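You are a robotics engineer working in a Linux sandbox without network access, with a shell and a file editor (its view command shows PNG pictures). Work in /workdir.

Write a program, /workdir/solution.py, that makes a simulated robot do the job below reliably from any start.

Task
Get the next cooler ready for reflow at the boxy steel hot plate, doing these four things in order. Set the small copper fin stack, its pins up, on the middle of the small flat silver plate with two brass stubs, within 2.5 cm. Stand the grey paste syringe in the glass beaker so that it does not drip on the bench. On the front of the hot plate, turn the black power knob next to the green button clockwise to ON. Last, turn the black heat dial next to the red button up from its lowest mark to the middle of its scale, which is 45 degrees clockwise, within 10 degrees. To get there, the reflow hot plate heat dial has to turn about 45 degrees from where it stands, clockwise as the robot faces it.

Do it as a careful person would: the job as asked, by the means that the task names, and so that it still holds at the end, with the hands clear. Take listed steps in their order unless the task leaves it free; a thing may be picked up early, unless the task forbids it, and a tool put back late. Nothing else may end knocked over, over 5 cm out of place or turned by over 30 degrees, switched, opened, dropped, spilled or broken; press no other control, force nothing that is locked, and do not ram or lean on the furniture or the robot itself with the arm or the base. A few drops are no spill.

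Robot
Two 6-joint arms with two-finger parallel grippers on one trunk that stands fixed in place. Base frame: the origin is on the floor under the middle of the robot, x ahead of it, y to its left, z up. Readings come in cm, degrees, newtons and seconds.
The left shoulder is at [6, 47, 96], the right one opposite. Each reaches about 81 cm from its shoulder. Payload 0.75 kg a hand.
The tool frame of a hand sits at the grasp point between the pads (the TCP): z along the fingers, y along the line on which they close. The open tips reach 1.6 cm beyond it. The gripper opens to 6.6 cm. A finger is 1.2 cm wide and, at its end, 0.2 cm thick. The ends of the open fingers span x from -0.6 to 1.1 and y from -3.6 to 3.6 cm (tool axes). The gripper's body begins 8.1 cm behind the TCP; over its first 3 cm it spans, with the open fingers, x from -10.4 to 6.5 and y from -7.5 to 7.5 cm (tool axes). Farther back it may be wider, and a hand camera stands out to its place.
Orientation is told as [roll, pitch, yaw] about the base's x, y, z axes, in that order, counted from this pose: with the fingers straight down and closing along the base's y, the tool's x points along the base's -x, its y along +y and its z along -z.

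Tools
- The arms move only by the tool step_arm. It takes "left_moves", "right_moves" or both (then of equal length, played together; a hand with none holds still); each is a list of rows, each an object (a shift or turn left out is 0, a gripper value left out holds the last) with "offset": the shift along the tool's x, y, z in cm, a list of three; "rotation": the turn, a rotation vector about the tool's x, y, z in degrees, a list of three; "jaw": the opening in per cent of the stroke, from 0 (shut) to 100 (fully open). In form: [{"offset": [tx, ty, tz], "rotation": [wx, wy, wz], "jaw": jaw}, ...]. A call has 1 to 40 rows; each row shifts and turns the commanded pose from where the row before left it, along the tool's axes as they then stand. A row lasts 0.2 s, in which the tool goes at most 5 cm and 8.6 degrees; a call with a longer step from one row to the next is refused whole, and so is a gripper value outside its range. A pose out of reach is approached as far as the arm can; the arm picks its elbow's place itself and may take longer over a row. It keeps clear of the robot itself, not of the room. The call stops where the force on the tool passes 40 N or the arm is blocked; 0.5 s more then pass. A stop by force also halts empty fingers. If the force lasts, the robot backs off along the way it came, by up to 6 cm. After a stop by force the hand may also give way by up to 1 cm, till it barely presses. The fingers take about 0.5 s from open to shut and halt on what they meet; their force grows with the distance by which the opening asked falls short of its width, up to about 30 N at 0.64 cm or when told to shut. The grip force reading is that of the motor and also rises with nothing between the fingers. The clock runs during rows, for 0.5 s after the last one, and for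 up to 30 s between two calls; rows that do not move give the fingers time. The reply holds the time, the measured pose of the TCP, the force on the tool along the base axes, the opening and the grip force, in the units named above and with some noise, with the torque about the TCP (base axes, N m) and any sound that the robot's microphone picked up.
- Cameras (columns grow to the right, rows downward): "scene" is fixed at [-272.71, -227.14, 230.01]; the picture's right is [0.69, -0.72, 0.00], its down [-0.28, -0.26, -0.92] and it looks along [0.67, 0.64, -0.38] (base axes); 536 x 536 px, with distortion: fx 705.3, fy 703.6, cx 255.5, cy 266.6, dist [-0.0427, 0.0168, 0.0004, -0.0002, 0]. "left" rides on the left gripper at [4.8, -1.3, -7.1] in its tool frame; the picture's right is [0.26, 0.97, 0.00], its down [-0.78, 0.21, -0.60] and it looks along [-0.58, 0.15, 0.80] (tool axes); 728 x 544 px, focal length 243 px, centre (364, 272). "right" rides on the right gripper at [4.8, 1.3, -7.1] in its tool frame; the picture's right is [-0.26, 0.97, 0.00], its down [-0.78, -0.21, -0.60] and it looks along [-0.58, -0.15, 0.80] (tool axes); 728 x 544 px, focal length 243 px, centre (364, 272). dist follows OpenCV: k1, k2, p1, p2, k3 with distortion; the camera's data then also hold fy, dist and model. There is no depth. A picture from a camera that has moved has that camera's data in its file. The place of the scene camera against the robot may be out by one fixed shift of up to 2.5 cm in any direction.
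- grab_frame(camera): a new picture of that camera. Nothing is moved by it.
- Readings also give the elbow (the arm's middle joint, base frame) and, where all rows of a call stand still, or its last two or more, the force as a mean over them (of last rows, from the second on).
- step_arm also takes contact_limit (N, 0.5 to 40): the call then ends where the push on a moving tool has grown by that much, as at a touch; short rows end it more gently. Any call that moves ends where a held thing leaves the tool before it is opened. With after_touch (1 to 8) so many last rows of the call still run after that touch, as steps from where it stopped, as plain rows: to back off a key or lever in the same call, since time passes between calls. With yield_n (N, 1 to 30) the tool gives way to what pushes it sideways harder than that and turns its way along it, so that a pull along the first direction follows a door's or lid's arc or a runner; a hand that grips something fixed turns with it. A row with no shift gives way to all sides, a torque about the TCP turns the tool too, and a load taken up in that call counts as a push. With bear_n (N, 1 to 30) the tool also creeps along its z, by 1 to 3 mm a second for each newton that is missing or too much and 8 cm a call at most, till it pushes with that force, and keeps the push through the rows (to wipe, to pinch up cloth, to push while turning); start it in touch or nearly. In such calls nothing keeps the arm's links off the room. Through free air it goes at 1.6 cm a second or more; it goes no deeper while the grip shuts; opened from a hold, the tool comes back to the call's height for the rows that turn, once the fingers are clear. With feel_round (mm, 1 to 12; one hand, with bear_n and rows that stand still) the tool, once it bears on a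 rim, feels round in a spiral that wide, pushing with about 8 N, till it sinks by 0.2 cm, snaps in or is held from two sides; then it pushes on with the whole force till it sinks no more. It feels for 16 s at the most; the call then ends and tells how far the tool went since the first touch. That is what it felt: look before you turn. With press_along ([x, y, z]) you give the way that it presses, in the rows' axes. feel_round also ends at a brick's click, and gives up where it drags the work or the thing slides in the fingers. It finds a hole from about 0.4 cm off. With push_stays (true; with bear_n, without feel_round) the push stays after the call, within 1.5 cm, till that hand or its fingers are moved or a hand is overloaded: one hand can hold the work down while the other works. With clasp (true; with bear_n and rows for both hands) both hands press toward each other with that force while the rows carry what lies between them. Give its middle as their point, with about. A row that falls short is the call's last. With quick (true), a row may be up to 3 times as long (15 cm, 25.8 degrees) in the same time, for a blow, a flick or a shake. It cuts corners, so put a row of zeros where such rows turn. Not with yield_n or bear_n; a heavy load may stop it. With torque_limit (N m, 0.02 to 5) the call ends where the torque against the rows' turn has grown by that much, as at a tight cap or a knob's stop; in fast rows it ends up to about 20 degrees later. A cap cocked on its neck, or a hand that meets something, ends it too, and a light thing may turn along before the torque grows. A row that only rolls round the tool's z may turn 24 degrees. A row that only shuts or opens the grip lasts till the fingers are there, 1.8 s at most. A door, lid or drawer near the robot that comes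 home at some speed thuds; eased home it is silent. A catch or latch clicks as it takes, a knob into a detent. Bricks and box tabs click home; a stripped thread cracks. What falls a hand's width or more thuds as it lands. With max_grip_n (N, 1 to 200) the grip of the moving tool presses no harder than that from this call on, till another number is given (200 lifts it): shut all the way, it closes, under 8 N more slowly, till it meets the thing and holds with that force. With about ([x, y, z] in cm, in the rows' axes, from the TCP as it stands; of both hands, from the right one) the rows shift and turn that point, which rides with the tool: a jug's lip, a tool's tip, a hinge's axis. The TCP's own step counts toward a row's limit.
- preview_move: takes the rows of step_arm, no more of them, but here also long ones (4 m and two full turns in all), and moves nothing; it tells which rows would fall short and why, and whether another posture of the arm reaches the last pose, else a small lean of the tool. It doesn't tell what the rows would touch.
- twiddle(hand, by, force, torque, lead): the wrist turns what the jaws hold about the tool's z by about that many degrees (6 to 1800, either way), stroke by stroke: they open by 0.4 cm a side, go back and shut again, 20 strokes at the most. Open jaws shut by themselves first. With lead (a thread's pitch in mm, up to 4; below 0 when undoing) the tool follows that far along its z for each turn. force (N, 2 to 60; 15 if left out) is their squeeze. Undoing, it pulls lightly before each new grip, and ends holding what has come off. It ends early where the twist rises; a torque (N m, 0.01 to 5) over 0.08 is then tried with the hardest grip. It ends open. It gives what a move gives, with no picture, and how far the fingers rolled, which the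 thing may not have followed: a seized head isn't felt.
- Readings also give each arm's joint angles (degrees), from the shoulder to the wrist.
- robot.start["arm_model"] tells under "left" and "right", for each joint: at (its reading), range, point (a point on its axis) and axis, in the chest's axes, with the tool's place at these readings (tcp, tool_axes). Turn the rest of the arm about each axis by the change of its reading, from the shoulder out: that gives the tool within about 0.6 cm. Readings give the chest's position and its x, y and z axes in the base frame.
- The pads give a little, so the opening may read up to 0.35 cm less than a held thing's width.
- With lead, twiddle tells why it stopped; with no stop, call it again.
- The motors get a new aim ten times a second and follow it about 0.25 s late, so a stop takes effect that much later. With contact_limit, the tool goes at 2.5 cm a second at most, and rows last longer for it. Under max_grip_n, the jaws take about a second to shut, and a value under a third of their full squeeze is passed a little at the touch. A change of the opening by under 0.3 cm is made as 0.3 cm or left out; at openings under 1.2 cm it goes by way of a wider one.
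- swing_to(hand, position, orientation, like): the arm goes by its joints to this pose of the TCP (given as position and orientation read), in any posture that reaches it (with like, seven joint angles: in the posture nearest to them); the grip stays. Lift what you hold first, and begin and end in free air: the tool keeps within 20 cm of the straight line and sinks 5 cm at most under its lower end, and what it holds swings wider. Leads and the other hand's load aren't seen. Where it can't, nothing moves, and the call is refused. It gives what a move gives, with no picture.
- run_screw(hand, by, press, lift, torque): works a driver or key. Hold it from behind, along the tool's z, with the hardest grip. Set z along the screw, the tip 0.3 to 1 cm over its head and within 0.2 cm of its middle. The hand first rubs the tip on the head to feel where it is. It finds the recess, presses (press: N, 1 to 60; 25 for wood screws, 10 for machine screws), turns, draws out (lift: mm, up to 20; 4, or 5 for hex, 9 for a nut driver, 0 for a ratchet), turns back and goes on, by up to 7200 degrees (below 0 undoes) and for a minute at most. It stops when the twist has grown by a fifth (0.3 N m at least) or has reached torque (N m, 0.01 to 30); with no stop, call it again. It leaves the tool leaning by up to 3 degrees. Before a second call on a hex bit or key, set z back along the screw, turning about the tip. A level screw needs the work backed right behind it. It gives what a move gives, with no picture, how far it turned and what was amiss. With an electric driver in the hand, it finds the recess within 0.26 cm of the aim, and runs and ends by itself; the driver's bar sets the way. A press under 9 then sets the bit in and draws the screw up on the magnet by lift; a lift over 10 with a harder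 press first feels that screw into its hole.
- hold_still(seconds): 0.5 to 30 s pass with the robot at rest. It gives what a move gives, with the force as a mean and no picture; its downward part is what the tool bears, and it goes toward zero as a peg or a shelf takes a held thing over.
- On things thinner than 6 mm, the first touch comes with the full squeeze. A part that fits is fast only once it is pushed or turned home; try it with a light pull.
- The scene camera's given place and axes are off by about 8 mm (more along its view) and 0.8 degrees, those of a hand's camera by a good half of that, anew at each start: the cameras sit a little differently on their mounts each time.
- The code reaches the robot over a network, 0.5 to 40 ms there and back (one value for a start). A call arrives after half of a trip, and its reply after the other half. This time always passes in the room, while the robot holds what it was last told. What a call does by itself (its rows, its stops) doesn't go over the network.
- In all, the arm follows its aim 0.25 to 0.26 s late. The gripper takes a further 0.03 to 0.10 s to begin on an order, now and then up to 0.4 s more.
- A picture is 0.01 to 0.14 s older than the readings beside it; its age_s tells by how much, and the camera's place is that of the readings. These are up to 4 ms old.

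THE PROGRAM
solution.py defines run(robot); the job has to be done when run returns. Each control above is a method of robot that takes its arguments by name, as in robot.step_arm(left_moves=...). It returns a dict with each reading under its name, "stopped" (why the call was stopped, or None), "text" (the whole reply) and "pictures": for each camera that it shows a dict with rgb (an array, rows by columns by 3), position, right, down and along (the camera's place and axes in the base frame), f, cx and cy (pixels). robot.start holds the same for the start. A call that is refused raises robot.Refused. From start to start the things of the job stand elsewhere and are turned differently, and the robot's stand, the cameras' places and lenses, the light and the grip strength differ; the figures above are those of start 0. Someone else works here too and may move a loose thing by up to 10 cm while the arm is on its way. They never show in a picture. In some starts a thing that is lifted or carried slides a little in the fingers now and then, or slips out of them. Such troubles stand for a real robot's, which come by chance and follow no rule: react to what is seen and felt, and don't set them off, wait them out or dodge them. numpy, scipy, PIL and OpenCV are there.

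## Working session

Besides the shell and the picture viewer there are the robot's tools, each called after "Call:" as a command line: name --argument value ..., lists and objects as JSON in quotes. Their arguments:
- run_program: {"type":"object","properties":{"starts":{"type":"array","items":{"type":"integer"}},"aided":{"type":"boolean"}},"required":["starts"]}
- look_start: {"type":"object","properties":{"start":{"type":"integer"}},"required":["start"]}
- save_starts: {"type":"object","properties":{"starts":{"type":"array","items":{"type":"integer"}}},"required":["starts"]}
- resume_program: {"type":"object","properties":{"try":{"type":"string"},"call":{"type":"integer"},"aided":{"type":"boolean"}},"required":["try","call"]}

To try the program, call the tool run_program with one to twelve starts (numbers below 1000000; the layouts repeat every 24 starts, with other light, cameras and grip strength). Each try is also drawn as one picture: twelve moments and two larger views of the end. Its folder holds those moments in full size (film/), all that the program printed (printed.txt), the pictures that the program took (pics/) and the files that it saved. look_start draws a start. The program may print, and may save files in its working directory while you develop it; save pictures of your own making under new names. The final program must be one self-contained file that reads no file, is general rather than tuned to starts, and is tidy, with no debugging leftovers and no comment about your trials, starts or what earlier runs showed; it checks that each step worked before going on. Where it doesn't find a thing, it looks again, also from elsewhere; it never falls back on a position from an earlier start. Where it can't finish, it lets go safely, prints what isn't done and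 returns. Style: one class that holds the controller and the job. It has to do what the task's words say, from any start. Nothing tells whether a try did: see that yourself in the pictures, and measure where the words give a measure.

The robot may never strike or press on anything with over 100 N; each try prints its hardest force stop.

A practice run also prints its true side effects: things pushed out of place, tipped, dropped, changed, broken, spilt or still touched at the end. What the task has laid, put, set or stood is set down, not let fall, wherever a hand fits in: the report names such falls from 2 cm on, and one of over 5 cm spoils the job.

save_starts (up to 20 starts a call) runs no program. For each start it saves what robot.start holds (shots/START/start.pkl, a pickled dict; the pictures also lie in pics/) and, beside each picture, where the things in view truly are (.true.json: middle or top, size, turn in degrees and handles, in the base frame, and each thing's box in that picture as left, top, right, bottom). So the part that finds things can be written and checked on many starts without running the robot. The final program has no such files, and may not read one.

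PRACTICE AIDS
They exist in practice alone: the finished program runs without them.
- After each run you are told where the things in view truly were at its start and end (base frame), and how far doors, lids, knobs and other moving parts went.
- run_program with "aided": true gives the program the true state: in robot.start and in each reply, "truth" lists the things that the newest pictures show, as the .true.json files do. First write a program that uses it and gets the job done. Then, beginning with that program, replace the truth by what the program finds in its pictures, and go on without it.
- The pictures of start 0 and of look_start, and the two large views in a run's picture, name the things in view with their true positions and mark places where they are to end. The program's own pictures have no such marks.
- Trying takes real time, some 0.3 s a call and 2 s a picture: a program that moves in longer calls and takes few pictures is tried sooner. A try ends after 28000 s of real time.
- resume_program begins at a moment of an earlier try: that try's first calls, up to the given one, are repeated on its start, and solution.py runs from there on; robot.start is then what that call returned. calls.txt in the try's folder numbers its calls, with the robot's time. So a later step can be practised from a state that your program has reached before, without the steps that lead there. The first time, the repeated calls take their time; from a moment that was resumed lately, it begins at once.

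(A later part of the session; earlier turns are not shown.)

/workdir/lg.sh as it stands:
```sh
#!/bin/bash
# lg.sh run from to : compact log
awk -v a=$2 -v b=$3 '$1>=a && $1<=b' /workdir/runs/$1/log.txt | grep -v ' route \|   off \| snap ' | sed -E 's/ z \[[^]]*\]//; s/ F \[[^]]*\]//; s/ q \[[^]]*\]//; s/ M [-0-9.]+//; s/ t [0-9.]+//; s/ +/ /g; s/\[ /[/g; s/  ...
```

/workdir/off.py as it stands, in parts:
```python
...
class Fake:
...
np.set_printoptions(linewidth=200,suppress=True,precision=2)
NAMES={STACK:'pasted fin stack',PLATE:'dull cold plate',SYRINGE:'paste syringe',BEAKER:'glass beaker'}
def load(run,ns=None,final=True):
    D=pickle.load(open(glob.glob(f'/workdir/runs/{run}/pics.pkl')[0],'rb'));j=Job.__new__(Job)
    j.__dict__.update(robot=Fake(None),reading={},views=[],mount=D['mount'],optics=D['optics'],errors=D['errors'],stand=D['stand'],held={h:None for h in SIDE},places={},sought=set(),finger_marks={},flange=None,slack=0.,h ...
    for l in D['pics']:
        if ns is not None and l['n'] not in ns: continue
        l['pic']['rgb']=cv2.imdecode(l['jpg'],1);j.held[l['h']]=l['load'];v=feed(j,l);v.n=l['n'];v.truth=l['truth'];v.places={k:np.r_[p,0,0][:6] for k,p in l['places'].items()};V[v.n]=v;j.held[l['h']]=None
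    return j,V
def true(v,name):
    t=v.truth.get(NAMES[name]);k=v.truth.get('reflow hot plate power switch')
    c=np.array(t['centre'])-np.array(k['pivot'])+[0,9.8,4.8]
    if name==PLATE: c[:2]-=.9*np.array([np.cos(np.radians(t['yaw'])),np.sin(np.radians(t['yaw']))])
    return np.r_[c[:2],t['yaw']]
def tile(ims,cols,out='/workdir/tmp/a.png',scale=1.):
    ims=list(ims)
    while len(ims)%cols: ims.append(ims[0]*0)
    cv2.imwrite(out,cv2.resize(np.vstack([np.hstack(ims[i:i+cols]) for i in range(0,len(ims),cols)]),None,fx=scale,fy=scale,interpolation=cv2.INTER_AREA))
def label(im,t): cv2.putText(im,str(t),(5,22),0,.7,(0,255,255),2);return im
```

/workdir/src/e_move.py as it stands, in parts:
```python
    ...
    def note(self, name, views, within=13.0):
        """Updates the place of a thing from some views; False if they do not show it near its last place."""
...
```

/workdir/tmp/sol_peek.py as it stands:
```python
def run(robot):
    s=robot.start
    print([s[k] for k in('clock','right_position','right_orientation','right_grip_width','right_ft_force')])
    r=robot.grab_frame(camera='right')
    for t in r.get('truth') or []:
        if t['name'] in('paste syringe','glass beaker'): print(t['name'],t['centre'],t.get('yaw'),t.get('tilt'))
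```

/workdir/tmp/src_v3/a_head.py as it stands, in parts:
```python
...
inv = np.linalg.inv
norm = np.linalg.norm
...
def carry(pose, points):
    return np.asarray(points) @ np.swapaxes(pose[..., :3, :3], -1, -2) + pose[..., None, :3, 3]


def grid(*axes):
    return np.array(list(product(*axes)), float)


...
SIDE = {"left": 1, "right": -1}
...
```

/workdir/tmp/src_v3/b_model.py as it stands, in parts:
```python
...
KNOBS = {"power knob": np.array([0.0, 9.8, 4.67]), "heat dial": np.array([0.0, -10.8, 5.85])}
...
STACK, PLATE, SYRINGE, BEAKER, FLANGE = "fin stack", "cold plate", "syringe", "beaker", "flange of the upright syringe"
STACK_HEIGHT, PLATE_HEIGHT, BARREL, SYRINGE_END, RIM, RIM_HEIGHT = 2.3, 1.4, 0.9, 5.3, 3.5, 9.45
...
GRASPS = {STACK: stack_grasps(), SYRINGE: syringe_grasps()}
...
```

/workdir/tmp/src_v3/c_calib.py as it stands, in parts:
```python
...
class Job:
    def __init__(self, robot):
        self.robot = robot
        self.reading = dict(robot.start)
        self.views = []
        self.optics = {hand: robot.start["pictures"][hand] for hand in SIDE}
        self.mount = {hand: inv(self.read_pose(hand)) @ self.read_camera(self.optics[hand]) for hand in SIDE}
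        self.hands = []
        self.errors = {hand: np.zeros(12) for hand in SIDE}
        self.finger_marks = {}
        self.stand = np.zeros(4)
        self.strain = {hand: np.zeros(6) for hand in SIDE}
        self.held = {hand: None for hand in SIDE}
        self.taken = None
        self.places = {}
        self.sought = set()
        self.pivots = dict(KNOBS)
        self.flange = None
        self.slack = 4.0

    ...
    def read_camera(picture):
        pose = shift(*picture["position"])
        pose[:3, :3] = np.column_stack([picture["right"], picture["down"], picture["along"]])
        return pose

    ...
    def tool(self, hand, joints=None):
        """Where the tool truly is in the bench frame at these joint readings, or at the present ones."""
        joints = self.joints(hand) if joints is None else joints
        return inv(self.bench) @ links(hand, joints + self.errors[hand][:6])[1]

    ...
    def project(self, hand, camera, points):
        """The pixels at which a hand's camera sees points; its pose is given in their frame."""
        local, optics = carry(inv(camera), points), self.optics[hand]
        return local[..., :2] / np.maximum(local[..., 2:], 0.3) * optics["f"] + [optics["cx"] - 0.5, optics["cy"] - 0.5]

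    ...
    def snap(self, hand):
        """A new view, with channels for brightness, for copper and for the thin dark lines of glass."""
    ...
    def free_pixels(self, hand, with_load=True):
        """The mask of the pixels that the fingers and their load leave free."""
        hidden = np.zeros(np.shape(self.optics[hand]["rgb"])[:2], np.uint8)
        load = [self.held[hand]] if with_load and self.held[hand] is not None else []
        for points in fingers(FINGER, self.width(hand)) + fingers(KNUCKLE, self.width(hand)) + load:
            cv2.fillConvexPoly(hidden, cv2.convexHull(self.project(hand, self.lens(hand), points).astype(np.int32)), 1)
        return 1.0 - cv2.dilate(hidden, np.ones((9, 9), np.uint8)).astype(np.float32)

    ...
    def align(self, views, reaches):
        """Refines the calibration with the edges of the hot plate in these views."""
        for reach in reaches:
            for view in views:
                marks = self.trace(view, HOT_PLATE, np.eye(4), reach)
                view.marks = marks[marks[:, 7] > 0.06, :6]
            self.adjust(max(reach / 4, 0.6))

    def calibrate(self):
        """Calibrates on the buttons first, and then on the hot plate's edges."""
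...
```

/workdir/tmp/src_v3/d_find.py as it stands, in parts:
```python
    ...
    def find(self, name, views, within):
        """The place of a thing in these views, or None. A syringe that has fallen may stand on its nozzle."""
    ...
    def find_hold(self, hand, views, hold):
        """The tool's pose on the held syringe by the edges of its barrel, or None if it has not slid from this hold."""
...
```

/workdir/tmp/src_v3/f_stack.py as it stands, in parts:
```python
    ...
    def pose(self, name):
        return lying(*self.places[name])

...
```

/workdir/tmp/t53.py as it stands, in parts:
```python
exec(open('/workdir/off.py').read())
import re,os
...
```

```bash
cd /workdir; cat > tmp/re137.py <<'E'
exec(open('/workdir/off.py').read())
import json
from PIL import Image
D=pickle.load(open('runs/037_start137/pics.pkl','rb'))
j=Job.__new__(Job)
j.__dict__.update(robot=Fake(None),reading={},views=[],mount=D['mount'],optics=D['optics'],errors={h:np.zeros(12) for h in SIDE},stand=np.zeros(4),held={h:None for h in SIDE},places={},sought=set(),finger_marks={},flange=None,slack=0.,hands=list(SIDE),pivots=dict(KNOBS))
P={}
j.read_pose=lambda h:P[h]
def see(f,w=6.6):
    h=f.split('_')[-1][:-4];c=json.load(open(f[:-4]+'.json'));C=Job.read_camera(c);u,_,vt=np.linalg.svd(C[:3,:3]);C[:3,:3]=u@vt
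    P[h]=C@inv(j.mount[h]);j.reading[h+'_grip_width']=w;j.robot.pic={'rgb':np.array(Image.open(f).convert('RGB'))};v=j.snap(h);v.n=int(f.split('/')[-1][:3]);return v
fs=sorted(glob.glob('runs/036_start137/pics/*.png'))[3:]
for f in fs[:11]: see(f)
j.calibrate();print(j.stand,j.errors)
V={}
for f in fs[11:]:
    n=int(f.split('/')[-1][:3])
    if n>239: break
    w={189:4.95,192:4.95,234:1.7,239:1.7}.get(n,6.6)
    if n==234:
        g=GRASPS[SYRINGE].poses
    v=V[n]=see(f,w)
    if n in(189,192): continue
    if n<234: j.align([v],(5,2))
    if n==53:
        for name in (BEAKER,PLATE,STACK,SYRINGE): print(name,j.note(name,list(j.views)),j.places.get(name))
    if n==215: print(215,j.note(BEAKER,[v]),j.places[BEAKER],[round(x[0],2) for x in j.last_fits])
    if n==218: print(218,j.note(SYRINGE,[v]),j.places[SYRINGE],[round(x[0],2) for x in j.last_fits]);pickle.dump({k:x for k,x in j.__dict__.items() if k not in('robot','read_pose')},open('tmp/j137.pkl','wb'))
print(j.stand,j.errors)
print('true beaker', np.array([40.0,-30.8])-[61.8+1.1,-.2]+[0,9.8])
for n in (234,239):
    v=V[n];print(n,'joints',v.joints,'tool',j.tool('right',v.joints)[:3,3],j.find(BEAKER,[v],13.),[(round(x[0],2),x[1][:2]) for x in j.last_fits])
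pickle.dump(V,open('tmp/V137.pkl','wb'))
E
python3 tmp/re137.py; ./lg.sh 037_start137 40 48 200 | grep find;  ./lg.sh 037_start137 144 152 200 | grep find
```

```text
[63.04 -9.58 84.83  0.58] {'left': array([-1.04,  0.3 , -0.27,  1.14,  1.66, -1.64,  0.19,  0.05,  0.02,  0.18, -0.21, -0.2 ]), 'right': array([-0.12,  0.4 , -0.51,  1.02, -0.29, -0.64,  0.42,  0.15,  0.83,  0.34,  0.42, -0.14])}
beaker True [-23.   -20.43   1.17   0.     0.     0.  ]
cold plate True [-15.12  18.38 172.28   0.     0.     0.  ]
fin stack True [ -8.41  -7.5  161.51   0.     0.     0.  ]
syringe True [-26.59  -8.5   48.63   0.     0.     0.  ]
215 True [-22.95 -20.4    1.17   0.     0.     0.  ] [np.float64(0.95), np.float64(0.2), np.float64(0.19), np.float64(0.18), np.float64(0.19), np.float64(1.09)]
218 True [-26.46  -8.4   48.93   0.     0.     0.  ] [np.float64(0.59), np.float64(0.55), np.float64(0.29), np.float64(0.58), np.float64(0.45), np.float64(1.13)]
[62.9  -9.61 84.94  0.76] {'left': array([-0.95,  0.18, -0.16,  1.18,  1.63, -1.61,  0.19,  0.05, -0.03,  0.07, -0.17, -0.23]), 'right': array([-0.14,  0.33, -0.4 ,  1.07, -0.33, -0.65,  0.35,  0.19,  0.69,  0.25,  0.66, -0.2 ])}
true beaker [-22.9 -20.8]
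234 joints [ 37.79  19.58  66.3  -18.46 100.84 -69.59] tool [-19.09 -15.22  20.48] [-22.99 -20.39   0.7    0.     0.     0.  ] [(np.float64(0.91), array([-22.99, -20.39])), (np.float64(0.19), array([-19.76, -26.16])), (np.float64(0.04), array([-13.18, -13.05])), (np.float64(0.17), array([-26.52, -14.68])), (np.float64(0.06), array([-18.8 , -16.02])), (np.float64(1.06), array([-22.99, -20.39]))]
239 joints [ 51.74  14.29 100.63 -66.43 100.83 -58.84] tool [-22.19 -21.67  20.07] None [(np.float64(0.03), array([-13.2 , -28.37])), (np.float64(0.13), array([-17.81, -33.24])), (np.float64(0.0), array([-21.25, -32.75])), (np.float64(0.05), array([-16.27, -30.03])), (np.float64(0.02), array([-12.74, -26.31])), (np.float64(0.0), array([-22.95, -20.4 ]))]
46 find beaker [39, 43, 46] [-23.02 -20.44 0.23 0. 0. 0.] true [-22.9 -20.8 90.] [0.69, 0.2, 0.17, 0.2, 0.06]
46 find cold plate [39, 43, 46] [-15.12 18.4 172.31 0. 0. 0.] true [-15.11 18.39 173.] [0.97, 0.16, 0.15, 0.35, 0.43]
46 find fin stack [39, 43, 46] [-8.41 -7.48 161.55 0. 0. 0.] true [-8.4 -7.6 1.1 162. 0.] [0.86, 0.2, 0.17, 0.26, 0.11]
46 find syringe [39, 43, 46] [-26.6 -8.51 48.91 0. 0. 0.] true [-26.5 -8.6 0.9 49. 0.] [0.84, 0.55, 0.08, 0.51, 0.48]
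144 find cold plate [144] [-15.23 17.7 171.88 0. 0. 0.] true [-15.11 18.37 172.] [0.36, 0.29, 0.24, 0.17, 0.2, 1.14]
144 find fin stack [144] [-15.56 18.04 36.81 1.4 0. 0.] true [-15.6 18.2 2.5 -142. 0.] [0.13, 0.22, 0.2, 0.45, 0.16, 0.44, 0.22, 0.87]
147 find beaker [147] [-22.92 -20.36 -0.4 0. 0. 0.] true [-22.9 -20.8 90.] [0.89, 0.36, 0.11, 0.21, 0.16, 1.04]
150 find syringe [150] [-26.52 -8.42 48.84 0. 0. 0.] true [-26.5 -8.6 0.9 49. 0.] [0.57, 0.55, 0.3, 0.57, 0.48, 1.11]
```

```bash
cd /workdir; cat > tmp/re137b.py <<'E'
exec(open('/workdir/off.py').read())
j=Job.__new__(Job);j.__dict__.update(pickle.load(open('tmp/j137.pkl','rb')));V=pickle.load(open('tmp/V137.pkl','rb'))
j.reading['right_grip_width']=1.7
hold=GRASPS[SYRINGE].holds[253]
r=j.find_hold('right',[V[234],V[239]],hold);print(r,j.last_slide)
j2,W=load('037_start137',[164,167]);j2.reading['right_grip_width']=1.7
r=j2.find_hold('right',[W[164],W[167]],hold);print(r,j2.last_slide)
ims=[]
for jj,v in((j,V[234]),(j,V[239]),(j2,W[164]),(j2,W[167])):
    im=(255*(v.colour[:,:,::-1]/255)**.6).astype('u1')[110:400,240:480];im=cv2.resize(im,None,fx=2.5,fy=2.5,interpolation=cv2.INTER_CUBIC)
    lens=jj.lens('right');pose=inv(hold);ax=carry(pose,grid(np.linspace(-5.3,5.3,22),[0.],[0.]));ac=np.cross(pose[:3,X],lens[:3,3]-pose[:3,3]);ac/=norm(ac)
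    for s in(-.9,0,.9):
        for p in jj.project('right',lens,ax+s*ac): cv2.circle(im,tuple(((p-[240,110]+.5)*2.5).astype(int)),1,(0,255,0),-1)
    ims.append(im)
tile(ims,4,scale=.75)
E
python3 tmp/re137b.py
```

```text
None (array([0.8 , 6.  , 0.12, 0.  ]), np.float64(0.07482870969507424), np.float64(-1.232595164407831e-33))
None (array([0.4 , 0.  , 0.12, 0.  ]), np.float64(0.1433205455276701), np.float64(0.1433205455276701))
```

View /workdir/tmp/a.png

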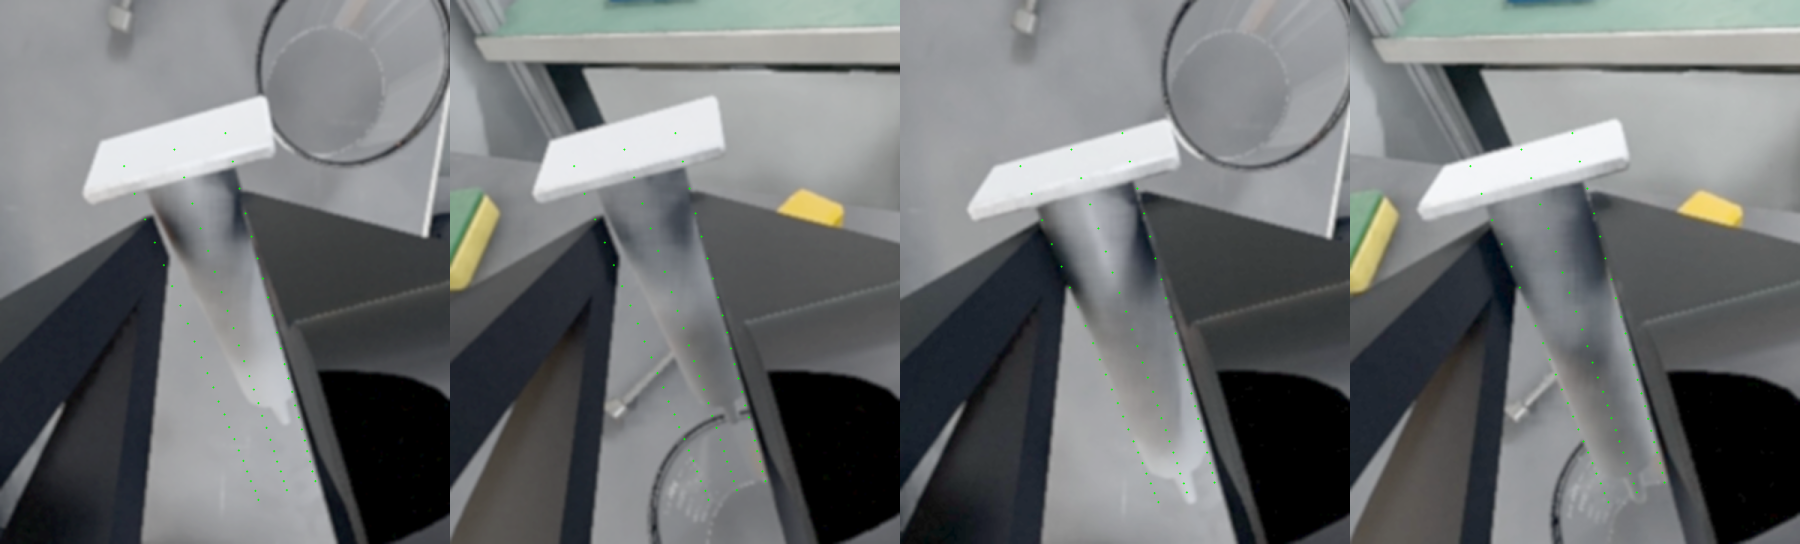

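```bash
cd /workdir; grep -n "FINGER\b\|KNUCKLE\|FINGER_EDGE\|TIPS" src/b_model.py src/a_head.py | head -20; grep -n "def fingers" -B14 -A10 src/b_model.py; sed -n 75,92p src/b_model.py; cat > tmp/holds.py <<'E'
exec(open('/workdir/off.py').read())
import re,os
out=[]
for d in sorted(glob.glob('runs/*/pics.pkl')):
    run=d.split('/')[1]
    try: D=pickle.load(open(d,'rb'))
    except Exception: continue
    log=open(f'runs/{run}/log.txt').read()
    plans=[(int(a),h,int(i)) for a,h,i in re.findall(r'^(\d+) ## plan syringe (\w+) (\d+)',log,re.M)]
    holds=[int(a) for a in re.findall(r'^(\d+) (?:## )?hold ',log,re.M)]
    ls=[l for l in D['pics'] if l.get('load') is not None and l['read'][l['h']+'_grip_width']<2.5]
    if ls: print(run,[l['n'] for l in ls],plans,holds)
E
python3 tmp/holds.py | cut -c1-150 | tail -70
```

```text
src/b_model.py:100:FINGER_EDGE = np.array([[-1.79, 0.43, -2.95], [-0.18, 0.0, 1.58], [0.82, 0.03, 1.64], [1.19, 1.11, -0.45]])
src/b_model.py:101:FINGER = np.vstack([grid([-0.2, 0.85], [0.0, 0.2], [TIP]), grid([-1.1, 1.3], [0.2, 1.25], [-1.0]),
src/b_model.py:103:KNUCKLE = grid([-2.4, 2.9], [0.0, 2.6], [-4.6, -7.0])
src/b_model.py:113:    low, high = FINGER[-4::-4], FINGER[::-4]
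src/b_model.py:118:TIPS = shift(0.33, 0.0, TIP)
src/b_model.py:119:FINGER_SKIN = np.vstack([FINGER[:12] + share * (FINGER[4:] - FINGER[:12]) for share in (0.0, 0.33, 0.67)]
src/b_model.py:120:                        + [FINGER[12:], grid([-1.8, 2.0], [0.0, 2.5], [-6.8])])
src/b_model.py:147:    return SimpleNamespace(poses=turn(Z, flip) @ tips @ pointing(0.0, tilt) @ inv(TIPS),
src/b_model.py:155:    holds = shift(along) @ pointing(90 + 90 * flip, -flip * slant) @ inv(TIPS)
src/b_model.py:157:    tips = carry(leaning, np.vstack(fingers(FINGER, THINGS[SYRINGE].jaw)))
src/b_model.py:171:    holds = shift(-1.8, 0.0, 0.8) @ pointing(skew, tilt, roll) @ inv(TIPS) @ shift(z=depth)
src/b_model.py:172:    front = carry(holds, np.vstack(fingers(FINGER[:4], 0.6 * KNOB_JAW)))[..., X].max(axis=1)
src/b_model.py:187:    outline = np.linspace(FINGER[:4], FINGER[4:8], 14).reshape(-1, 3)
92-UNCOVERED = 0.75  # the share of the plate's outline that shows with the stack on it
93-BULK = {STACK: (4.0, 3.0, STACK_HEIGHT / 2), PLATE: (5.5, 3.5, PLATE_HEIGHT / 2), SYRINGE: (5.3, 1.2, BARREL)}
94-CELL = 0.25
95-MAP_X, MAP_Y = np.arange(-36.0, 12.0, CELL), np.arange(-48.0, 48.0, CELL)
96-MAP = np.dstack(np.meshgrid(MAP_X, MAP_Y, [0.0], indexing="ij"))
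97-OFF_LIMITS = (MAP[..., X] > -1.0) & (abs(MAP[..., Y]) < 16.0) | (MAP[..., X] < FRONT) | (abs(MAP[..., Y]) > 40.0)
98-
99-# A finger, with y counted from its pad: its outline toward the camera, and its hull.
100-FINGER_EDGE = np.array([[-1.79, 0.43, -2.95], [-0.18, 0.0, 1.58], [0.82, 0.03, 1.64], [1.19, 1.11, -0.45]])
101-FINGER = np.vstack([grid([-0.2, 0.85], [0.0, 0.2], [TIP]), grid([-1.1, 1.3], [0.2, 1.25], [-1.0]),
102-                    grid([-2.0, 1.9], [0.5, 2.1], [-3.5]), grid([-2.4, 2.9], [0.7, 2.5], [-5.2])])
103-KNUCKLE = grid([-2.4, 2.9], [0.0, 2.6], [-4.6, -7.0])
104-
105-
106:def fingers(points, width):
107-    return [(points + [0, width / 2, 0]) * [1, side, 1] for side in (1, -1)]
108-
109-
110-def finger_distance(points, width):
111-    """About how far points in the tool frame lie from the fingers."""
112-    x, y, z = points[..., X], abs(points[..., Y]) - width / 2, points[..., Z]
113-    low, high = FINGER[-4::-4], FINGER[::-4]
114-    x0, y0, x1, y1 = (np.interp(z, edge[:, Z], edge[:, axis]) for edge in (low, high) for axis in (X, Y))
115-    return np.max([x0 - x, x - x1, y0 - y, y - y1, z - TIP], axis=0)
116-
    PLATE: SimpleNamespace(
        parts=[part([block(5.0, 3.5, PLATE_HEIGHT, PLATE_HEIGHT)])],
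        level=PLATE_HEIGHT, patches=surround(-4.7, 4.7, 3.2, 0.7), period=180.0, proof=0.62),
    SYRINGE: SimpleNamespace(
        parts=[part(turned({-5.0: BARREL, 3.0: BARREL, 3.8: 0.25})), part([block(0.15, 1.5, 0.0, 1.8, -5.15)]),
               part(turned({3.8: 0.2, 5.3: 0.2}))],
        level=1.0, patches=surround(-5.0, 3.4, 0.5, 0.8)[:3] + [patch(4.0, 5.3, 0.7, 1.3), patch(-6.8, -6.0, -1, 1)],
        period=360.0, proof=0.62, width=2 * BARREL, jaw=3.6, sway=54.0,
        skin=np.vstack(turned({-5.3: 1.5, **dict.fromkeys(np.linspace(-5.0, 3.0, 6), BARREL), 5.3: 0.2}, 8))),
    BEAKER: SimpleNamespace(
        parts=[part([disc(Z, RIM_HEIGHT, RIM + 0.12, count=32)], "lines")],
        level=RIM_HEIGHT, patches=[disc(Z, 0, size, count=200)[:, :2] for size in (RIM, RIM - 0.7, RIM + 0.7)],
        period=0.01, proof=0.48),
    FLANGE: SimpleNamespace(
        parts=[part([block(1.75, BARREL, 2 * SYRINGE_END - 0.2, 2 * SYRINGE_END)])],
        level=2 * SYRINGE_END, patches=surround(-1.45, 1.45, 0.6, 0.7), period=180.0),
}
UNCOVERED = 0.75  # the share of the plate's outline that shows with the stack on it
015_start19 [214] [(197, 'right', 28)] []
015_start21 [134] [(117, 'right', 28)] []
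017_start10 [107] [(88, 'right', 85)] []
017_start11 [98] [(81, 'right', 84)] []
017_start3 [97] [(81, 'left', 28)] []
017_start5 [95] [(77, 'left', 84)] []
017_start6 [102] [(81, 'right', 30)] []
017_start7 [99] [(80, 'right', 85)] []
017_start8 [78] [(61, 'left', 28)] []
017_start9 [100] [(83, 'left', 56)] []
018_start13 [96] [(78, 'left', 84)] []
018_start14 [126] [(107, 'right', 86)] []
018_start16 [105] [(84, 'right', 84)] []
018_start17 [100] [(82, 'right', 253)] []
018_start18 [153] [(132, 'right', 57)] []
018_start20 [99] [(78, 'left', 280)] []
018_start22 [102] [(82, 'left', 84)] []
018_start28 [120, 123] [(101, 'right', 58)] []
018_start33 [103] [(86, 'left', 56)] []
020_start10 [107, 111, 117, 122] [(88, 'right', 85)] [111, 117, 122]
021_start26 [137, 141] [(115, 'right', 84)] [141]
021_start30 [99, 103] [(81, 'right', 30)] [103]
021_start31 [159, 163] [(140, 'right', 85)] [163]
021_start32 [76, 80] [(59, 'left', 28)] [80]
021_start39 [131, 135] [(113, 'right', 34)] [135]
021_start43 [168, 171] [(143, 'right', 28)] [171]
022_start23 [160, 164] [(142, 'right', 280)] [164]
022_start26 [152, 155] [(125, 'right', 84), (135, 'right', 60)] [155]
022_start27 [101, 105] [(81, 'left', 28)] [105]
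022_start29 [98, 102] [(81, 'left', 84)] [102]
022_start34 [99, 102, 105] [(80, 'right', 85)] [105]
022_start35 [96, 100] [(79, 'right', 84)] [100]
022_start36 [99, 103] [(81, 'right', 280)] [103]
022_start37 [104, 107] [(83, 'left', 84)] [107]
023_start38 [174, 178] [(107, 'right', 86), (155, 'right', 58)] [178]
023_start40 [183, 187] [(114, 'right', 84), (164, 'right', 84)] [187]
023_start41 [145, 149] [(83, 'right', 253), (126, 'right', 85)] [149]
023_start44 [147, 151] [(82, 'left', 280), (127, 'left', 280)] [151]
023_start46 [183, 186] [(118, 'left', 84), (165, 'left', 84)] [186]
024_start27 [147, 196, 199] [(118, 'left', 28), (128, 'left', 28), (177, 'right', 84)] [199]
024_start30 [189, 192] [(110, 'right', 30), (121, 'left', 86), (169, 'right', 32)] [192]
024_start33 [178, 182] [(113, 'left', 56), (160, 'left', 28)] [182]
024_start36 [200, 204] [(140, 'right', 280), (182, 'right', 86)] [204]
024_start39 [168, 212, 215] [(150, 'right', 34), (195, 'right', 31)] [215]
024_start42 [210, 214] [(148, 'right', 57), (192, 'right', 253)] [214]
024_start45 [227, 231] [(164, 'right', 28), (209, 'right', 28)] [231]
024_start51 [129, 177, 181] [(111, 'left', 28), (159, 'right', 88)] [181]
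025_start24 [251, 254] [(183, 'right', 1), (194, 'right', 24), (231, 'right', 84)] [254]
025_start47 [134, 138] [(114, 'right', 280)] [138]
025_start48 [162, 166] [(144, 'right', 1)] [166]
025_start49 [129, 132] [(108, 'right', 87)] [132]
025_start50 [130, 134] [(111, 'right', 84)] [134]
025_start52 [161, 164] [(113, 'right', 58), (142, 'left', 282)] [164]
025_start53 [97, 101] [(80, 'left', 84)] [101]
025_start54 [97, 100] [(80, 'right', 30)] [100]
029_start76 [158, 162] [(140, 'right', 58)] [162]
029_start77 [114, 118] [(97, 'left', 84)] [118]
029_start82 [103, 107, 111] [(84, 'right', 85)] [107, 111]
029_start90 [117, 121] [(95, 'right', 57)] [121]
029_start94 [132, 136] [(114, 'left', 84)] [136]
029_start95 [172, 176] [(154, 'right', 280)] [176]
032_start31 [120, 124] [(50, 'right', 85), (102, 'right', 84)] [124]
032_start38 [119, 123] [(50, 'right', 86), (102, 'right', 84)] [123]
033_start26 [78, 138, 141] [(61, 'right', 84), (120, 'right', 56)] [141]
033_start28 [128, 131] [(50, 'right', 58), (110, 'right', 84)] [131]
033_start29 [136, 139] [(50, 'left', 84), (60, 'left', 84), (119, 'left', 84)] [139]
033_start33 [79, 129, 132] [(50, 'left', 56), (60, 'left', 84), (110, 'right', 56)] [132]
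033_start42 [119] [(50, 'right', 57), (60, 'right', 86), (101, 'right', 84)] []
033_start47 [78] [(50, 'right', 280), (60, 'right', 280)] []
037_start137 [164, 167] [(147, 'right', 253)] [167]
```

```bash
cd /workdir; cat > tmp/holdset.py <<'E'
exec(open('/workdir/off.py').read())
import re
S=[]
def true_axis(j,v,c,yaw,tilt):
    T=j.tool(v.hand,v.joints);y,t=np.radians([yaw,tilt]);a=np.array([np.cos(y)*abs(np.cos(t)),np.sin(y)*abs(np.cos(t)),-np.sin(t)])
    return carry(inv(T),[c])[0],T[:3,:3].T@a
def slim(v): return SimpleNamespace(hand=v.hand,joints=v.joints,grey=v.grey,colour=v.colour,n=v.n)
def pack(j): return dict(mount=j.mount,errors=j.errors,stand=j.stand,optics={h:{**{k:o[k] for k in('f','cx','cy')},'rgb':np.zeros((544,728,1),'u1')} for h,o in j.optics.items()},held={h:None for h in SIDE},reading={k:v for k,v in j.reading.items() if 'grip_width' in k})
for d in sorted(glob.glob('runs/0[23]*/pics.pkl')):
    run=d.split('/')[1];log=open(f'runs/{run}/log.txt').read()
    plans=[(int(a),h,int(i)) for a,h,i in re.findall(r'^(\d+) ## plan syringe (\w+) (\d+)',log,re.M)]
    holds=[int(a) for a in re.findall(r'^(\d+) (?:## )?hold ',log,re.M)]
    if not holds: continue
    D=pickle.load(open(d,'rb'));ns=[l['n'] for l in D['pics']];n=holds[0];pair=[ns[ns.index(n)-1],n]
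    j,V=load(run,pair);v=V[n];t=v.truth.get('paste syringe');k=v.truth['reflow hot plate power switch']
    c=np.array(t['centre'])-np.array(k['pivot'])+[0,9.8,4.8]
    idx=[p for p in plans if p[0]<n][-1][2]
    S.append(dict(run=run,j=pack(j),views=[slim(V[m]) for m in pair],index=idx,true=true_axis(j,v,c,t['yaw'],t.get('tilt',0))))
j=Job.__new__(Job);j.__dict__.update(pickle.load(open('tmp/j137.pkl','rb')));V=pickle.load(open('tmp/V137.pkl','rb'));j.reading['right_grip_width']=1.7
S.append(dict(run='036_start137',j=pack(j),views=[slim(V[234]),slim(V[239])],index=253,true=true_axis(j,V[239],np.array([-21.3,-23.5,16.3]),127,83)))
pickle.dump(S,open('tmp/holdset.pkl','wb'))
E
python3 tmp/holdset.py; cat > tmp/holdev.py <<'E'
exec(open('/workdir/off.py').read())
S=pickle.load(open('/workdir/tmp/holdset.pkl','rb'))
def job(s):
    j=Job.__new__(Job);j.__dict__.update(s['j']);return j
def nozzle(hold): return carry(inv(hold),[[SYRINGE_END,0,0]])[0]
if __name__=='__main__':
  for s in S:
    j=job(s);h=s['views'][0].hand;hold=GRASPS[SYRINGE].holds[s['index']];c,a=s['true'];tip=c+SYRINGE_END*a
    t=time.time();r=j.find_hold(h,s['views'],hold)
    print(s['run'],h[0],s['index'],'slid',(tip-nozzle(hold)).round(1),'%.1f'%norm(tip-nozzle(hold)),'after %.1f'%norm(tip-nozzle(hold if r is None else r)),r is not None,j.last_slide[0],'%.2f %.2f'%j.last_slide[1:])
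E
python3 tmp/holdev.py
```

```text
020_start10 r 85 slid [-0.9 -0.1  3.3] 3.4 after 0.3 True [  0.4  -21.    -0.06   0.  ] 2.43 1.84
021_start26 r 84 slid [-0.   0.1  0.6] 0.6 after 0.6 False [0.2  0.   0.03 1.  ] 3.05 3.05
021_start30 r 30 slid [ 0.1  0.1 -0.1] 0.2 after 0.2 False [0.   0.   0.03 0.  ] 3.52 3.52
021_start31 r 85 slid [-0.2  0.   0.7] 0.7 after 0.7 False [ 0.4  -3.   -0.03  0.  ] 2.90 2.90
021_start32 l 28 slid [0.  0.2 0. ] 0.2 after 0.2 False [ 0.6  15.    0.03 -0.5 ] 3.08 2.99
021_start39 r 34 slid [0.3 0.  0.3] 0.4 after 0.4 False [ 0.8   0.    0.12 -1.  ] 3.01 2.96
021_start43 r 28 slid [0.  0.2 0. ] 0.2 after 0.2 False [0.   0.   0.03 1.5 ] 3.02 3.02
022_start23 r 280 slid [ 0.1  0.1 -0. ] 0.2 after 0.2 False [ 0.4  12.   -0.12  2.  ] 1.22 1.21
022_start26 r 60 slid [-0.1 -0.   0.6] 0.7 after 0.7 False [0.6 0.  0.  1. ] 3.02 2.96
022_start27 l 28 slid [-0.1  0.1  0.1] 0.2 after 0.2 False [ 0.  -3.   0.   0.5] 2.80 2.80
022_start29 l 84 slid [ 0.  -0.4  0.1] 0.4 after 0.4 False [ 0.2  0.   0.  -1. ] 3.10 3.10
022_start34 r 85 slid [ 0.  -0.1  0.3] 0.3 after 0.3 False [ 0.2  12.   -0.03  0.5 ] 2.76 2.73
022_start35 r 84 slid [-0.  -0.  -0.1] 0.1 after 0.1 False [ 0.2 -3.   0.  -0.5] 3.44 3.44
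022_start36 r 280 slid [ 0.1  0.2 -0. ] 0.2 after 0.2 False [ 0.2   6.   -0.09  1.5 ] 0.70 0.69
022_start37 l 84 slid [-0.2 -0.  -0. ] 0.2 after 0.2 False [ 0.6   6.    0.09 -0.5 ] 3.24 3.17
023_start38 r 58 slid [0.4 0.  0.8] 0.9 after 0.9 False [ 0.2   0.   -0.03  0.5 ] 3.45 3.45
023_start40 r 84 slid [0.  0.1 0.2] 0.2 after 0.2 False [ 0.2   0.   -0.06  1.  ] 3.00 3.00
023_start41 r 85 slid [ 0.2 -0.2  0.7] 0.7 after 0.7 False [ 0.2   3.   -0.09  0.5 ] 3.34 3.34
023_start44 l 280 slid [-0.  -0.2 -0.1] 0.2 after 0.2 False [ 0.2  15.    0.15 -2.  ] 1.34 1.23
023_start46 l 84 slid [0.3 0.2 0.1] 0.4 after 0.4 False [ 0.2 -3.   0.   2. ] 2.92 2.92
024_start27 r 84 slid [-0.1  0.   1.1] 1.1 after 1.1 False [ 0.  0.  0. -1.] 2.93 2.93
024_start30 r 32 slid [ 0.7 -0.1  1.5] 1.7 after 1.7 False [ 0.4   0.    0.09 -0.5 ] 2.96 2.96
024_start33 l 28 slid [0.2 0.  1.6] 1.6 after 1.6 False [0.4  3.   0.06 0.5 ] 3.54 3.54
024_start36 r 86 slid [ 0.1 -0.   0.3] 0.3 after 0.3 False [ 0.4   3.   -0.09  0.5 ] 2.78 2.78
024_start39 r 31 slid [0.3 0.1 1.6] 1.6 after 1.6 False [ 0.2 -3.   0.   0. ] 2.74 2.74
024_start42 r 253 slid [ 0.4 -0.1 -0.4] 0.6 after 0.6 False [ 0.   0.   0.  -0.5] 1.10 1.10
024_start45 r 28 slid [ 0.1 -0.   0.9] 0.9 after 0.9 False [0.4 0.  0.  0. ] 3.08 3.08
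024_start51 r 88 slid [-0.1  0.   0.3] 0.3 after 0.3 False [0.2  0.   0.06 0.5 ] 3.00 3.00
025_start24 r 84 slid [0.1 0.  0.5] 0.5 after 0.5 False [0.2 0.  0.  0.5] 3.09 3.09
025_start47 r 280 slid [0.1 0.  0.1] 0.1 after 0.1 False [-0.2   9.    0.09  0.  ] 0.75 0.66
025_start48 r 1 slid [-0.1 -0.1 -0.1] 0.2 after 0.6 True [ 0.2   6.   -0.06  0.5 ] 3.44 3.10
025_start49 r 87 slid [0.1 0.  0. ] 0.1 after 0.1 False [ 0. -3.  0. -1.] 2.77 2.77
025_start50 r 84 slid [0.  0.1 0.1] 0.2 after 0.2 False [ 0.6   6.   -0.03  1.5 ] 2.70 2.67
025_start52 l 282 slid [ 0.  -0.1  0.1] 0.1 after 0.1 False [ 0.4   3.    0.03 -1.5 ] 1.38 1.38
025_start53 l 84 slid [-0.1 -0.1  0.2] 0.2 after 0.2 False [ 0.2  0.   0.  -1. ] 3.45 3.45
025_start54 r 30 slid [ 0.1  0.1 -0.1] 0.2 after 0.2 False [ 0.4   6.   -0.03  1.  ] 2.82 2.81
029_start76 r 58 slid [ 0.1  0.  -0.3] 0.3 after 0.3 False [ 0.4   3.   -0.06  0.5 ] 3.77 3.77
029_start77 l 84 slid [-0.2 -0.   0.7] 0.7 after 0.7 False [ 0.2 -3.   0.  -0.5] 3.55 3.55
029_start82 r 85 slid [-0.6  0.   2.5] 2.6 after 0.3 True [ 1.   -9.   -0.03  1.  ] 2.69 1.86
029_start90 r 57 slid [ 0.   0.  -0.1] 0.1 after 0.1 False [-0.2 -3.   0.   0. ] 3.11 3.11
029_start94 l 84 slid [0.2 0.1 0.2] 0.3 after 0.3 False [0.4  0.   0.12 0.5 ] 3.18 3.18
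029_start95 r 280 slid [0.2 0.  0. ] 0.2 after 0.2 False [-0.6  12.    0.12 -0.5 ] 1.41 1.33
032_start31 r 84 slid [-0.3 -0.2  0.1] 0.3 after 0.3 False [ 0.2   3.   -0.06 -0.5 ] 3.00 3.00
032_start38 r 84 slid [ 0.1 -0.1 -0.1] 0.2 after 0.2 False [ 0.2   3.   -0.03 -0.5 ] 3.19 3.19
033_start26 r 56 slid [ 0.3 -0.1  1.3] 1.3 after 1.3 False [ 0.  -6.   0.  -0.5] 3.48 3.47
033_start28 r 84 slid [-0.2 -0.1 -0.1] 0.2 after 0.2 False [ 0.2   0.   -0.06 -0.5 ] 3.64 3.64
033_start29 l 84 slid [-0.1 -0.   0.1] 0.2 after 0.2 False [ 0.    3.    0.03 -1.  ] 2.87 2.87
033_start33 r 56 slid [0.3 0.1 1.1] 1.1 after 1.1 False [ 0.4   0.   -0.09  0.  ] 3.69 3.69
037_start137 r 253 slid [-0.   0.1  0. ] 0.1 after 0.1 False [0.4  0.   0.12 0.  ] 0.14 0.14
036_start137 r 253 slid [0.3 0.3 2.9] 2.9 after 2.9 False [0.8  6.   0.12 0.  ] 0.07 -0.00
```

```bash
cd /workdir; cat > tmp/holdviz.py <<'E'
__name__='x';exec(open('/workdir/tmp/holdev.py').read())
ims=[]
for s in S:
    if s['run'] not in sys.argv[1:]: continue
    j=job(s);v=s['views'][1];h=v.hand;lens=j.lens(h);c,a=s['true'];hold=GRASPS[SYRINGE].holds[s['index']]
    x0,y0=(214,60);im=(255*(v.colour[:,:,::-1]/255)**.6).astype('u1')[y0:y0+360,x0:x0+300];im=cv2.resize(im,None,fx=1.5,fy=1.5,interpolation=cv2.INTER_CUBIC)
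    f=cv2.resize(j.free_pixels(h,False)[y0:y0+360,x0:x0+300],None,fx=1.5,fy=1.5);im[cv2.Canny((f*255).astype('u1'),50,150)>0]=(0,0,255)
    for cc,aa,col in((c,a,(0,255,0)),(inv(hold)[:3,3],inv(hold)[:3,X],(255,128,0))):
      ac=np.cross(aa,lens[:3,3]-cc);ac/=norm(ac)
      for t,r in [(-5.2,1.5),*[(t,.9) for t in np.linspace(-5,3,9)],(3.8,.25),(5.3,.2)]:
        for sg in(-1,1):
            p=j.project(h,lens,(cc+t*aa+sg*r*ac)[None])[0];cv2.circle(im,tuple(((p-[x0,y0]+.5)*1.5).astype(int)),2,col,-1)
    ims.append(label(im,s['run']+' '+str(s['index'])))
tile(ims,4)
E
python3 tmp/holdviz.py 036_start137 037_start137 024_start42 022_start36 023_start44 025_start52 020_start10 029_start82 024_start30 024_start33 024_start39 033_start26
```

```text
(no output)
```

View /workdir/tmp/a.png

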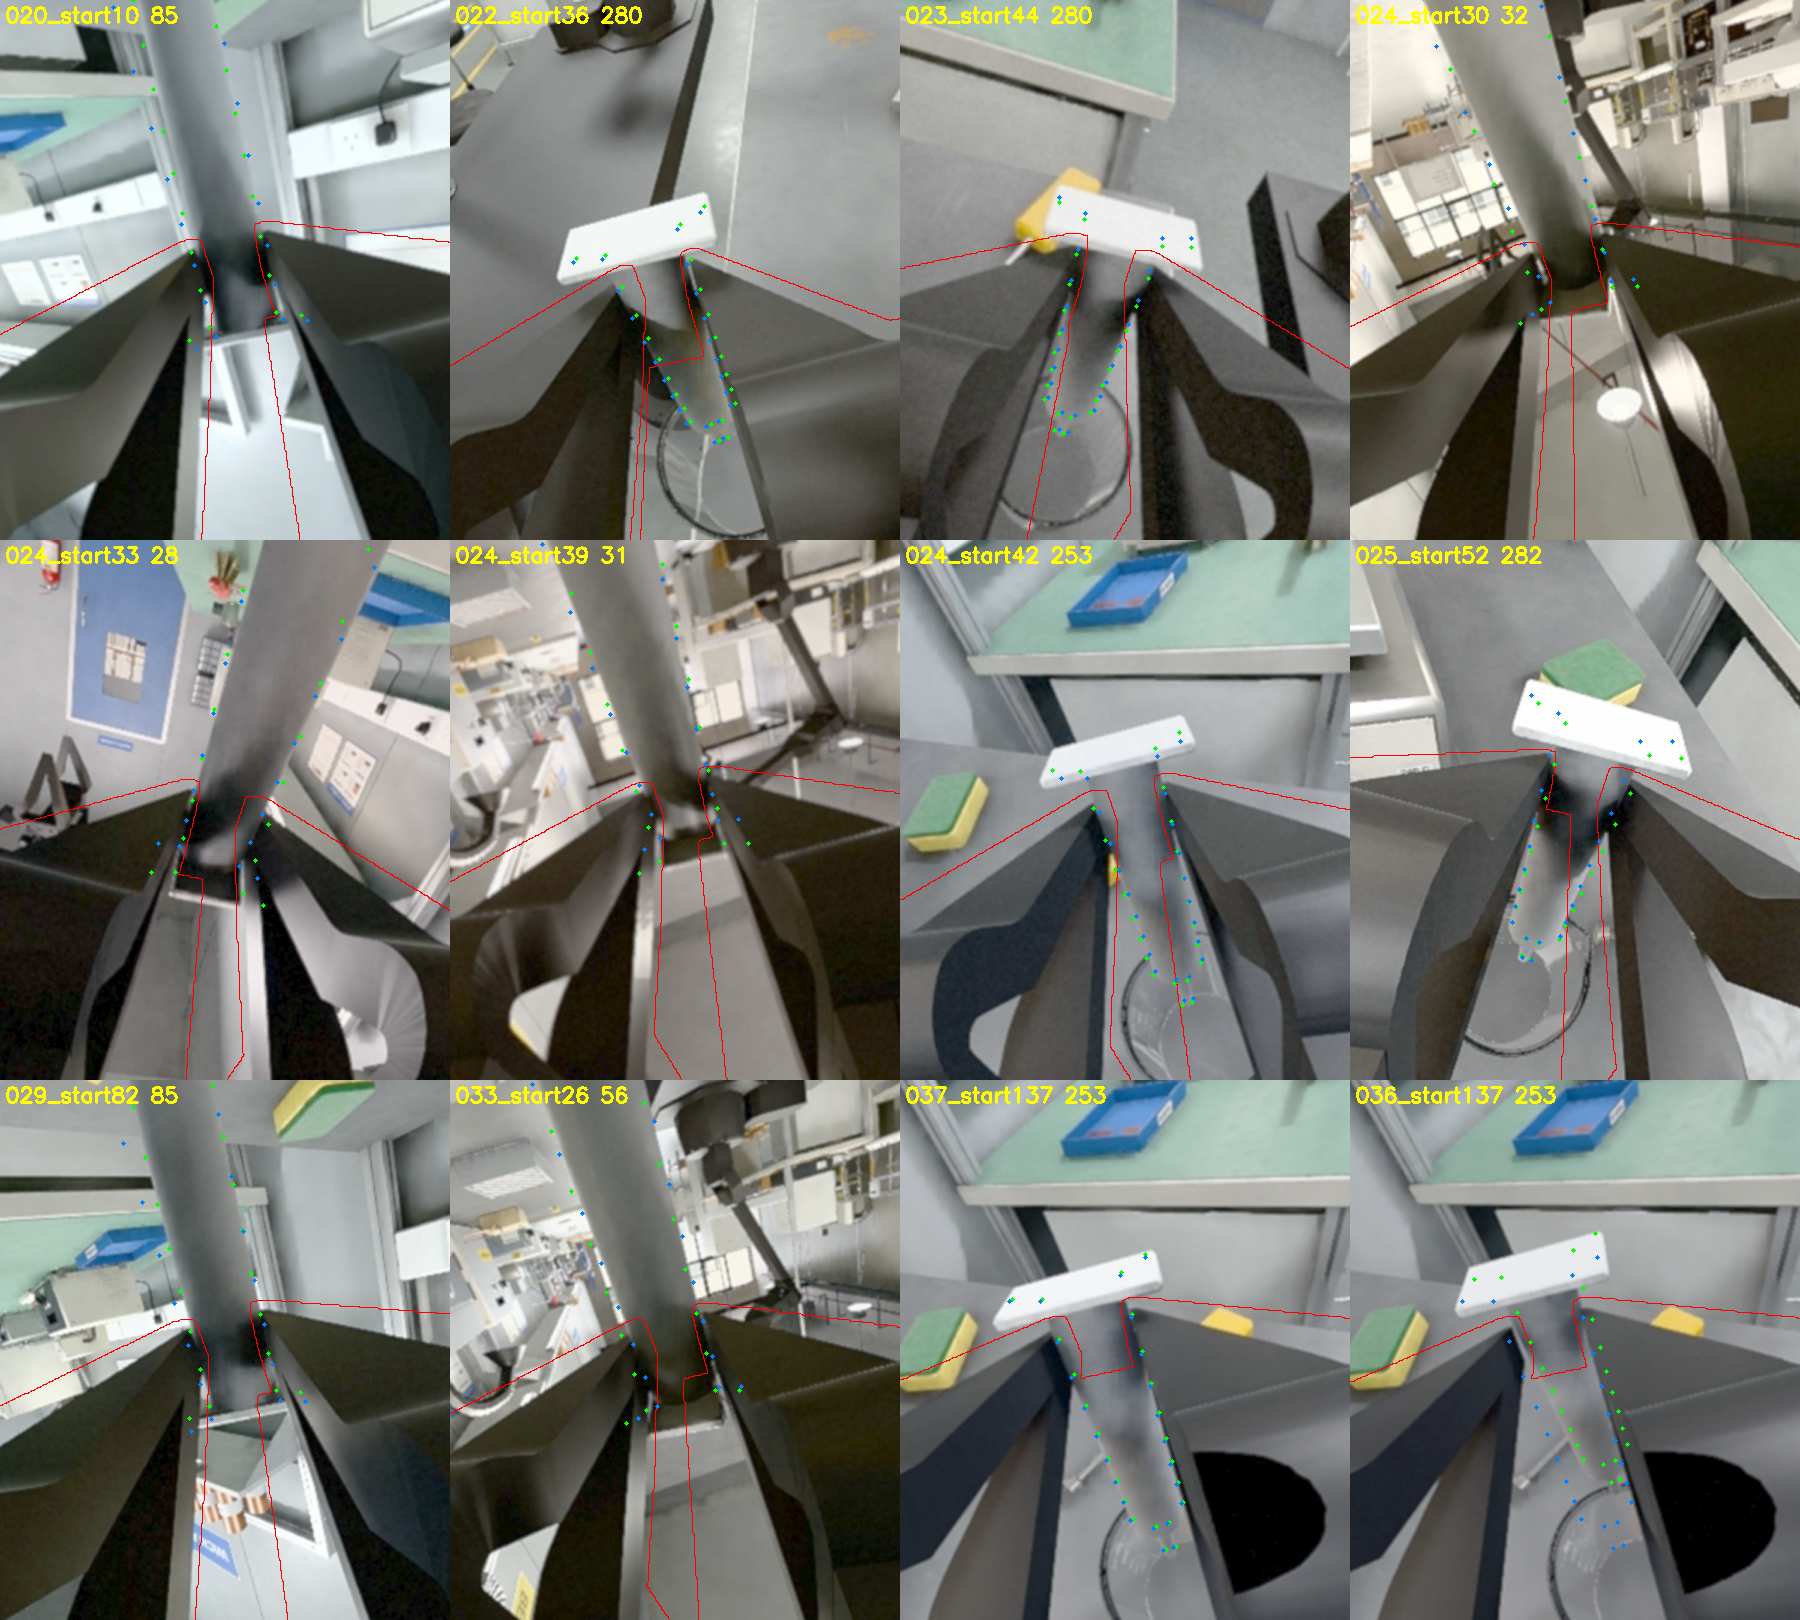

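```bash
cd /workdir; grep -n "def seek_edge" -A28 src/a_head.py; sed -n 1,48p src/b_model.py; grep -n "def lying" -A22 src/*.py | cut -d- -f3-; grep -n "FLANGE" src/*.py | cut -c1-170
```

```text
def part(points, channel="grey", inside=1, grain=0.1):
    """A convex piece of an outline, true to within its grain; inside it is lighter (1), darker (-1) or either (0)."""
    return SimpleNamespace(points=np.vstack(points), channel=channel, inside=inside, grain=grain)


# The hot plate.
GREEN, RED = np.array([-0.75, 2.23, 4.8]), np.array([-0.75, -3.4, 4.8])
BUTTON_WIDTH = 2.3
KNOBS = {"power knob": np.array([0.0, 9.8, 4.67]), "heat dial": np.array([0.0, -10.8, 5.85])}
HOT_PLATE = [
    part([grid([0.0], [-1.8, 8.78], [8.14, 10.81])], inside=-1, grain=0.0),
    part([grid([0.09], [-14.3, 14.3], [1.5, 11.62])], grain=0.0),
    part([grid([2.14], [-13.0, 13.05], [14.87]), grid([26.0], [-13.0, 13.05], [15.08])], inside=0, grain=0.0),
]
SKIRT = [part([disc(X, 0.0, 1.83, count=32), disc(X, -0.8, 1.46, count=32)], inside=-1, grain=0.04)]
POINTER = [part([grid([-2.47], [-0.15, 0.15], [0.26, 1.52])], grain=0.04)]

# What the arms keep off, each a pose and the half sizes of a box that stands on it.
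FIXTURES = [
    (shift(13.5), (13.5, 15.0, 6.4)),  # the hot plate's housing
    (shift(14.1), (12.0, 13.0, 7.5)),  # its top
    (shift(-0.5, -0.6, 3.5), (0.5, 4.1, 1.3)),  # its buttons
    (shift(17.0, 4.0, 34.0), (9.0, 12.0, 10.0)),  # the fume nozzle over it
    (shift(22.0, 60.0), (16.0, 24.0, 20.0)),  # the fume extractor
]
TRUNK = shift(-11.0), (30.0, 70.0, 46.5)  # the robot's own stand, in the base frame
FRONT = -30.0  # the x of the bench's front edge


def block(half_length, half_width, bottom, top, middle=0.0):
    return grid([middle - half_length, middle + half_length], [-half_width, half_width], [bottom, top])


def shell(xs, ys, zs):
    """Points about 1.6 cm apart on the faces of a box."""
    points = grid(*(np.linspace(low, high, int((high - low) / 1.8) + 2) for low, high in (xs, ys, zs)))
    return points[((points == points.min(axis=0)) | (points == points.max(axis=0))).any(axis=1)]


def turned(sizes, count=20):
    """Circles round the lying syringe's axis, with some radius at each x."""
    return [disc(X, x, size, (0.0, BARREL), count) for x, size in sizes.items()]


def upright(x, y, azimuth):
    """The place of a syringe that stands on its nozzle, with the side that it is gripped from toward some azimuth."""
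    return np.r_[[x, y] - BARREL * turn(Z, azimuth)[:2, X], 90.0, SYRINGE_END, -90.0, 90.0 - azimuth]
src/a_head.py:53:def lying(x, y, yaw, z=0.0, roll=0.0, pitch=0.0):
    """The pose for a place."""
    return shift(x, y, z) @ turn(X, roll) @ turn(Y, pitch) @ turn(Z, yaw)


def carry(pose, points):
    return np.asarray(points) @ np.swapaxes(pose[..., :3, :3], -1, -2) + pose[..., None, :3, 3]


def grid(*axes):
    return np.array(list(product(*axes)), float)


def disc(axis, level, size, centre=(0.0, 0.0), count=20):
    angle = np.linspace(0, 2 * np.pi, count, endpoint=False)
    return np.insert(size * np.c_[np.cos(angle), np.sin(angle)] + centre, axis, level, axis=1)


def arc(y, x):
    return np.degrees(np.arctan2(y, x))


def wrap(angle, period=360.0):
src/b_model.py:68:STACK, PLATE, SYRINGE, BEAKER, FLANGE = "fin stack", "cold plate", "syringe", "beaker", "flange of the upright syringe"
src/b_model.py:88:    FLANGE: SimpleNamespace(
src/b_model.py:139:FLANGE_HEIGHT, RELEASE_JAW = 10.7, 4.0
src/d_find.py:90:            fits += [(share - 0.2, upright(*place[:2], 0.0)) for share, place in self.matches(FLANGE, views, within)]
src/d_find.py:98:        spots = lying(*self.places[BEAKER][:2], azimuth) @ shift(aside, 0.0, FLANGE_HEIGHT)
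src/g_syringe.py:90:            self.flange = np.r_[self.places[BEAKER][:2], FLANGE_HEIGHT]
```

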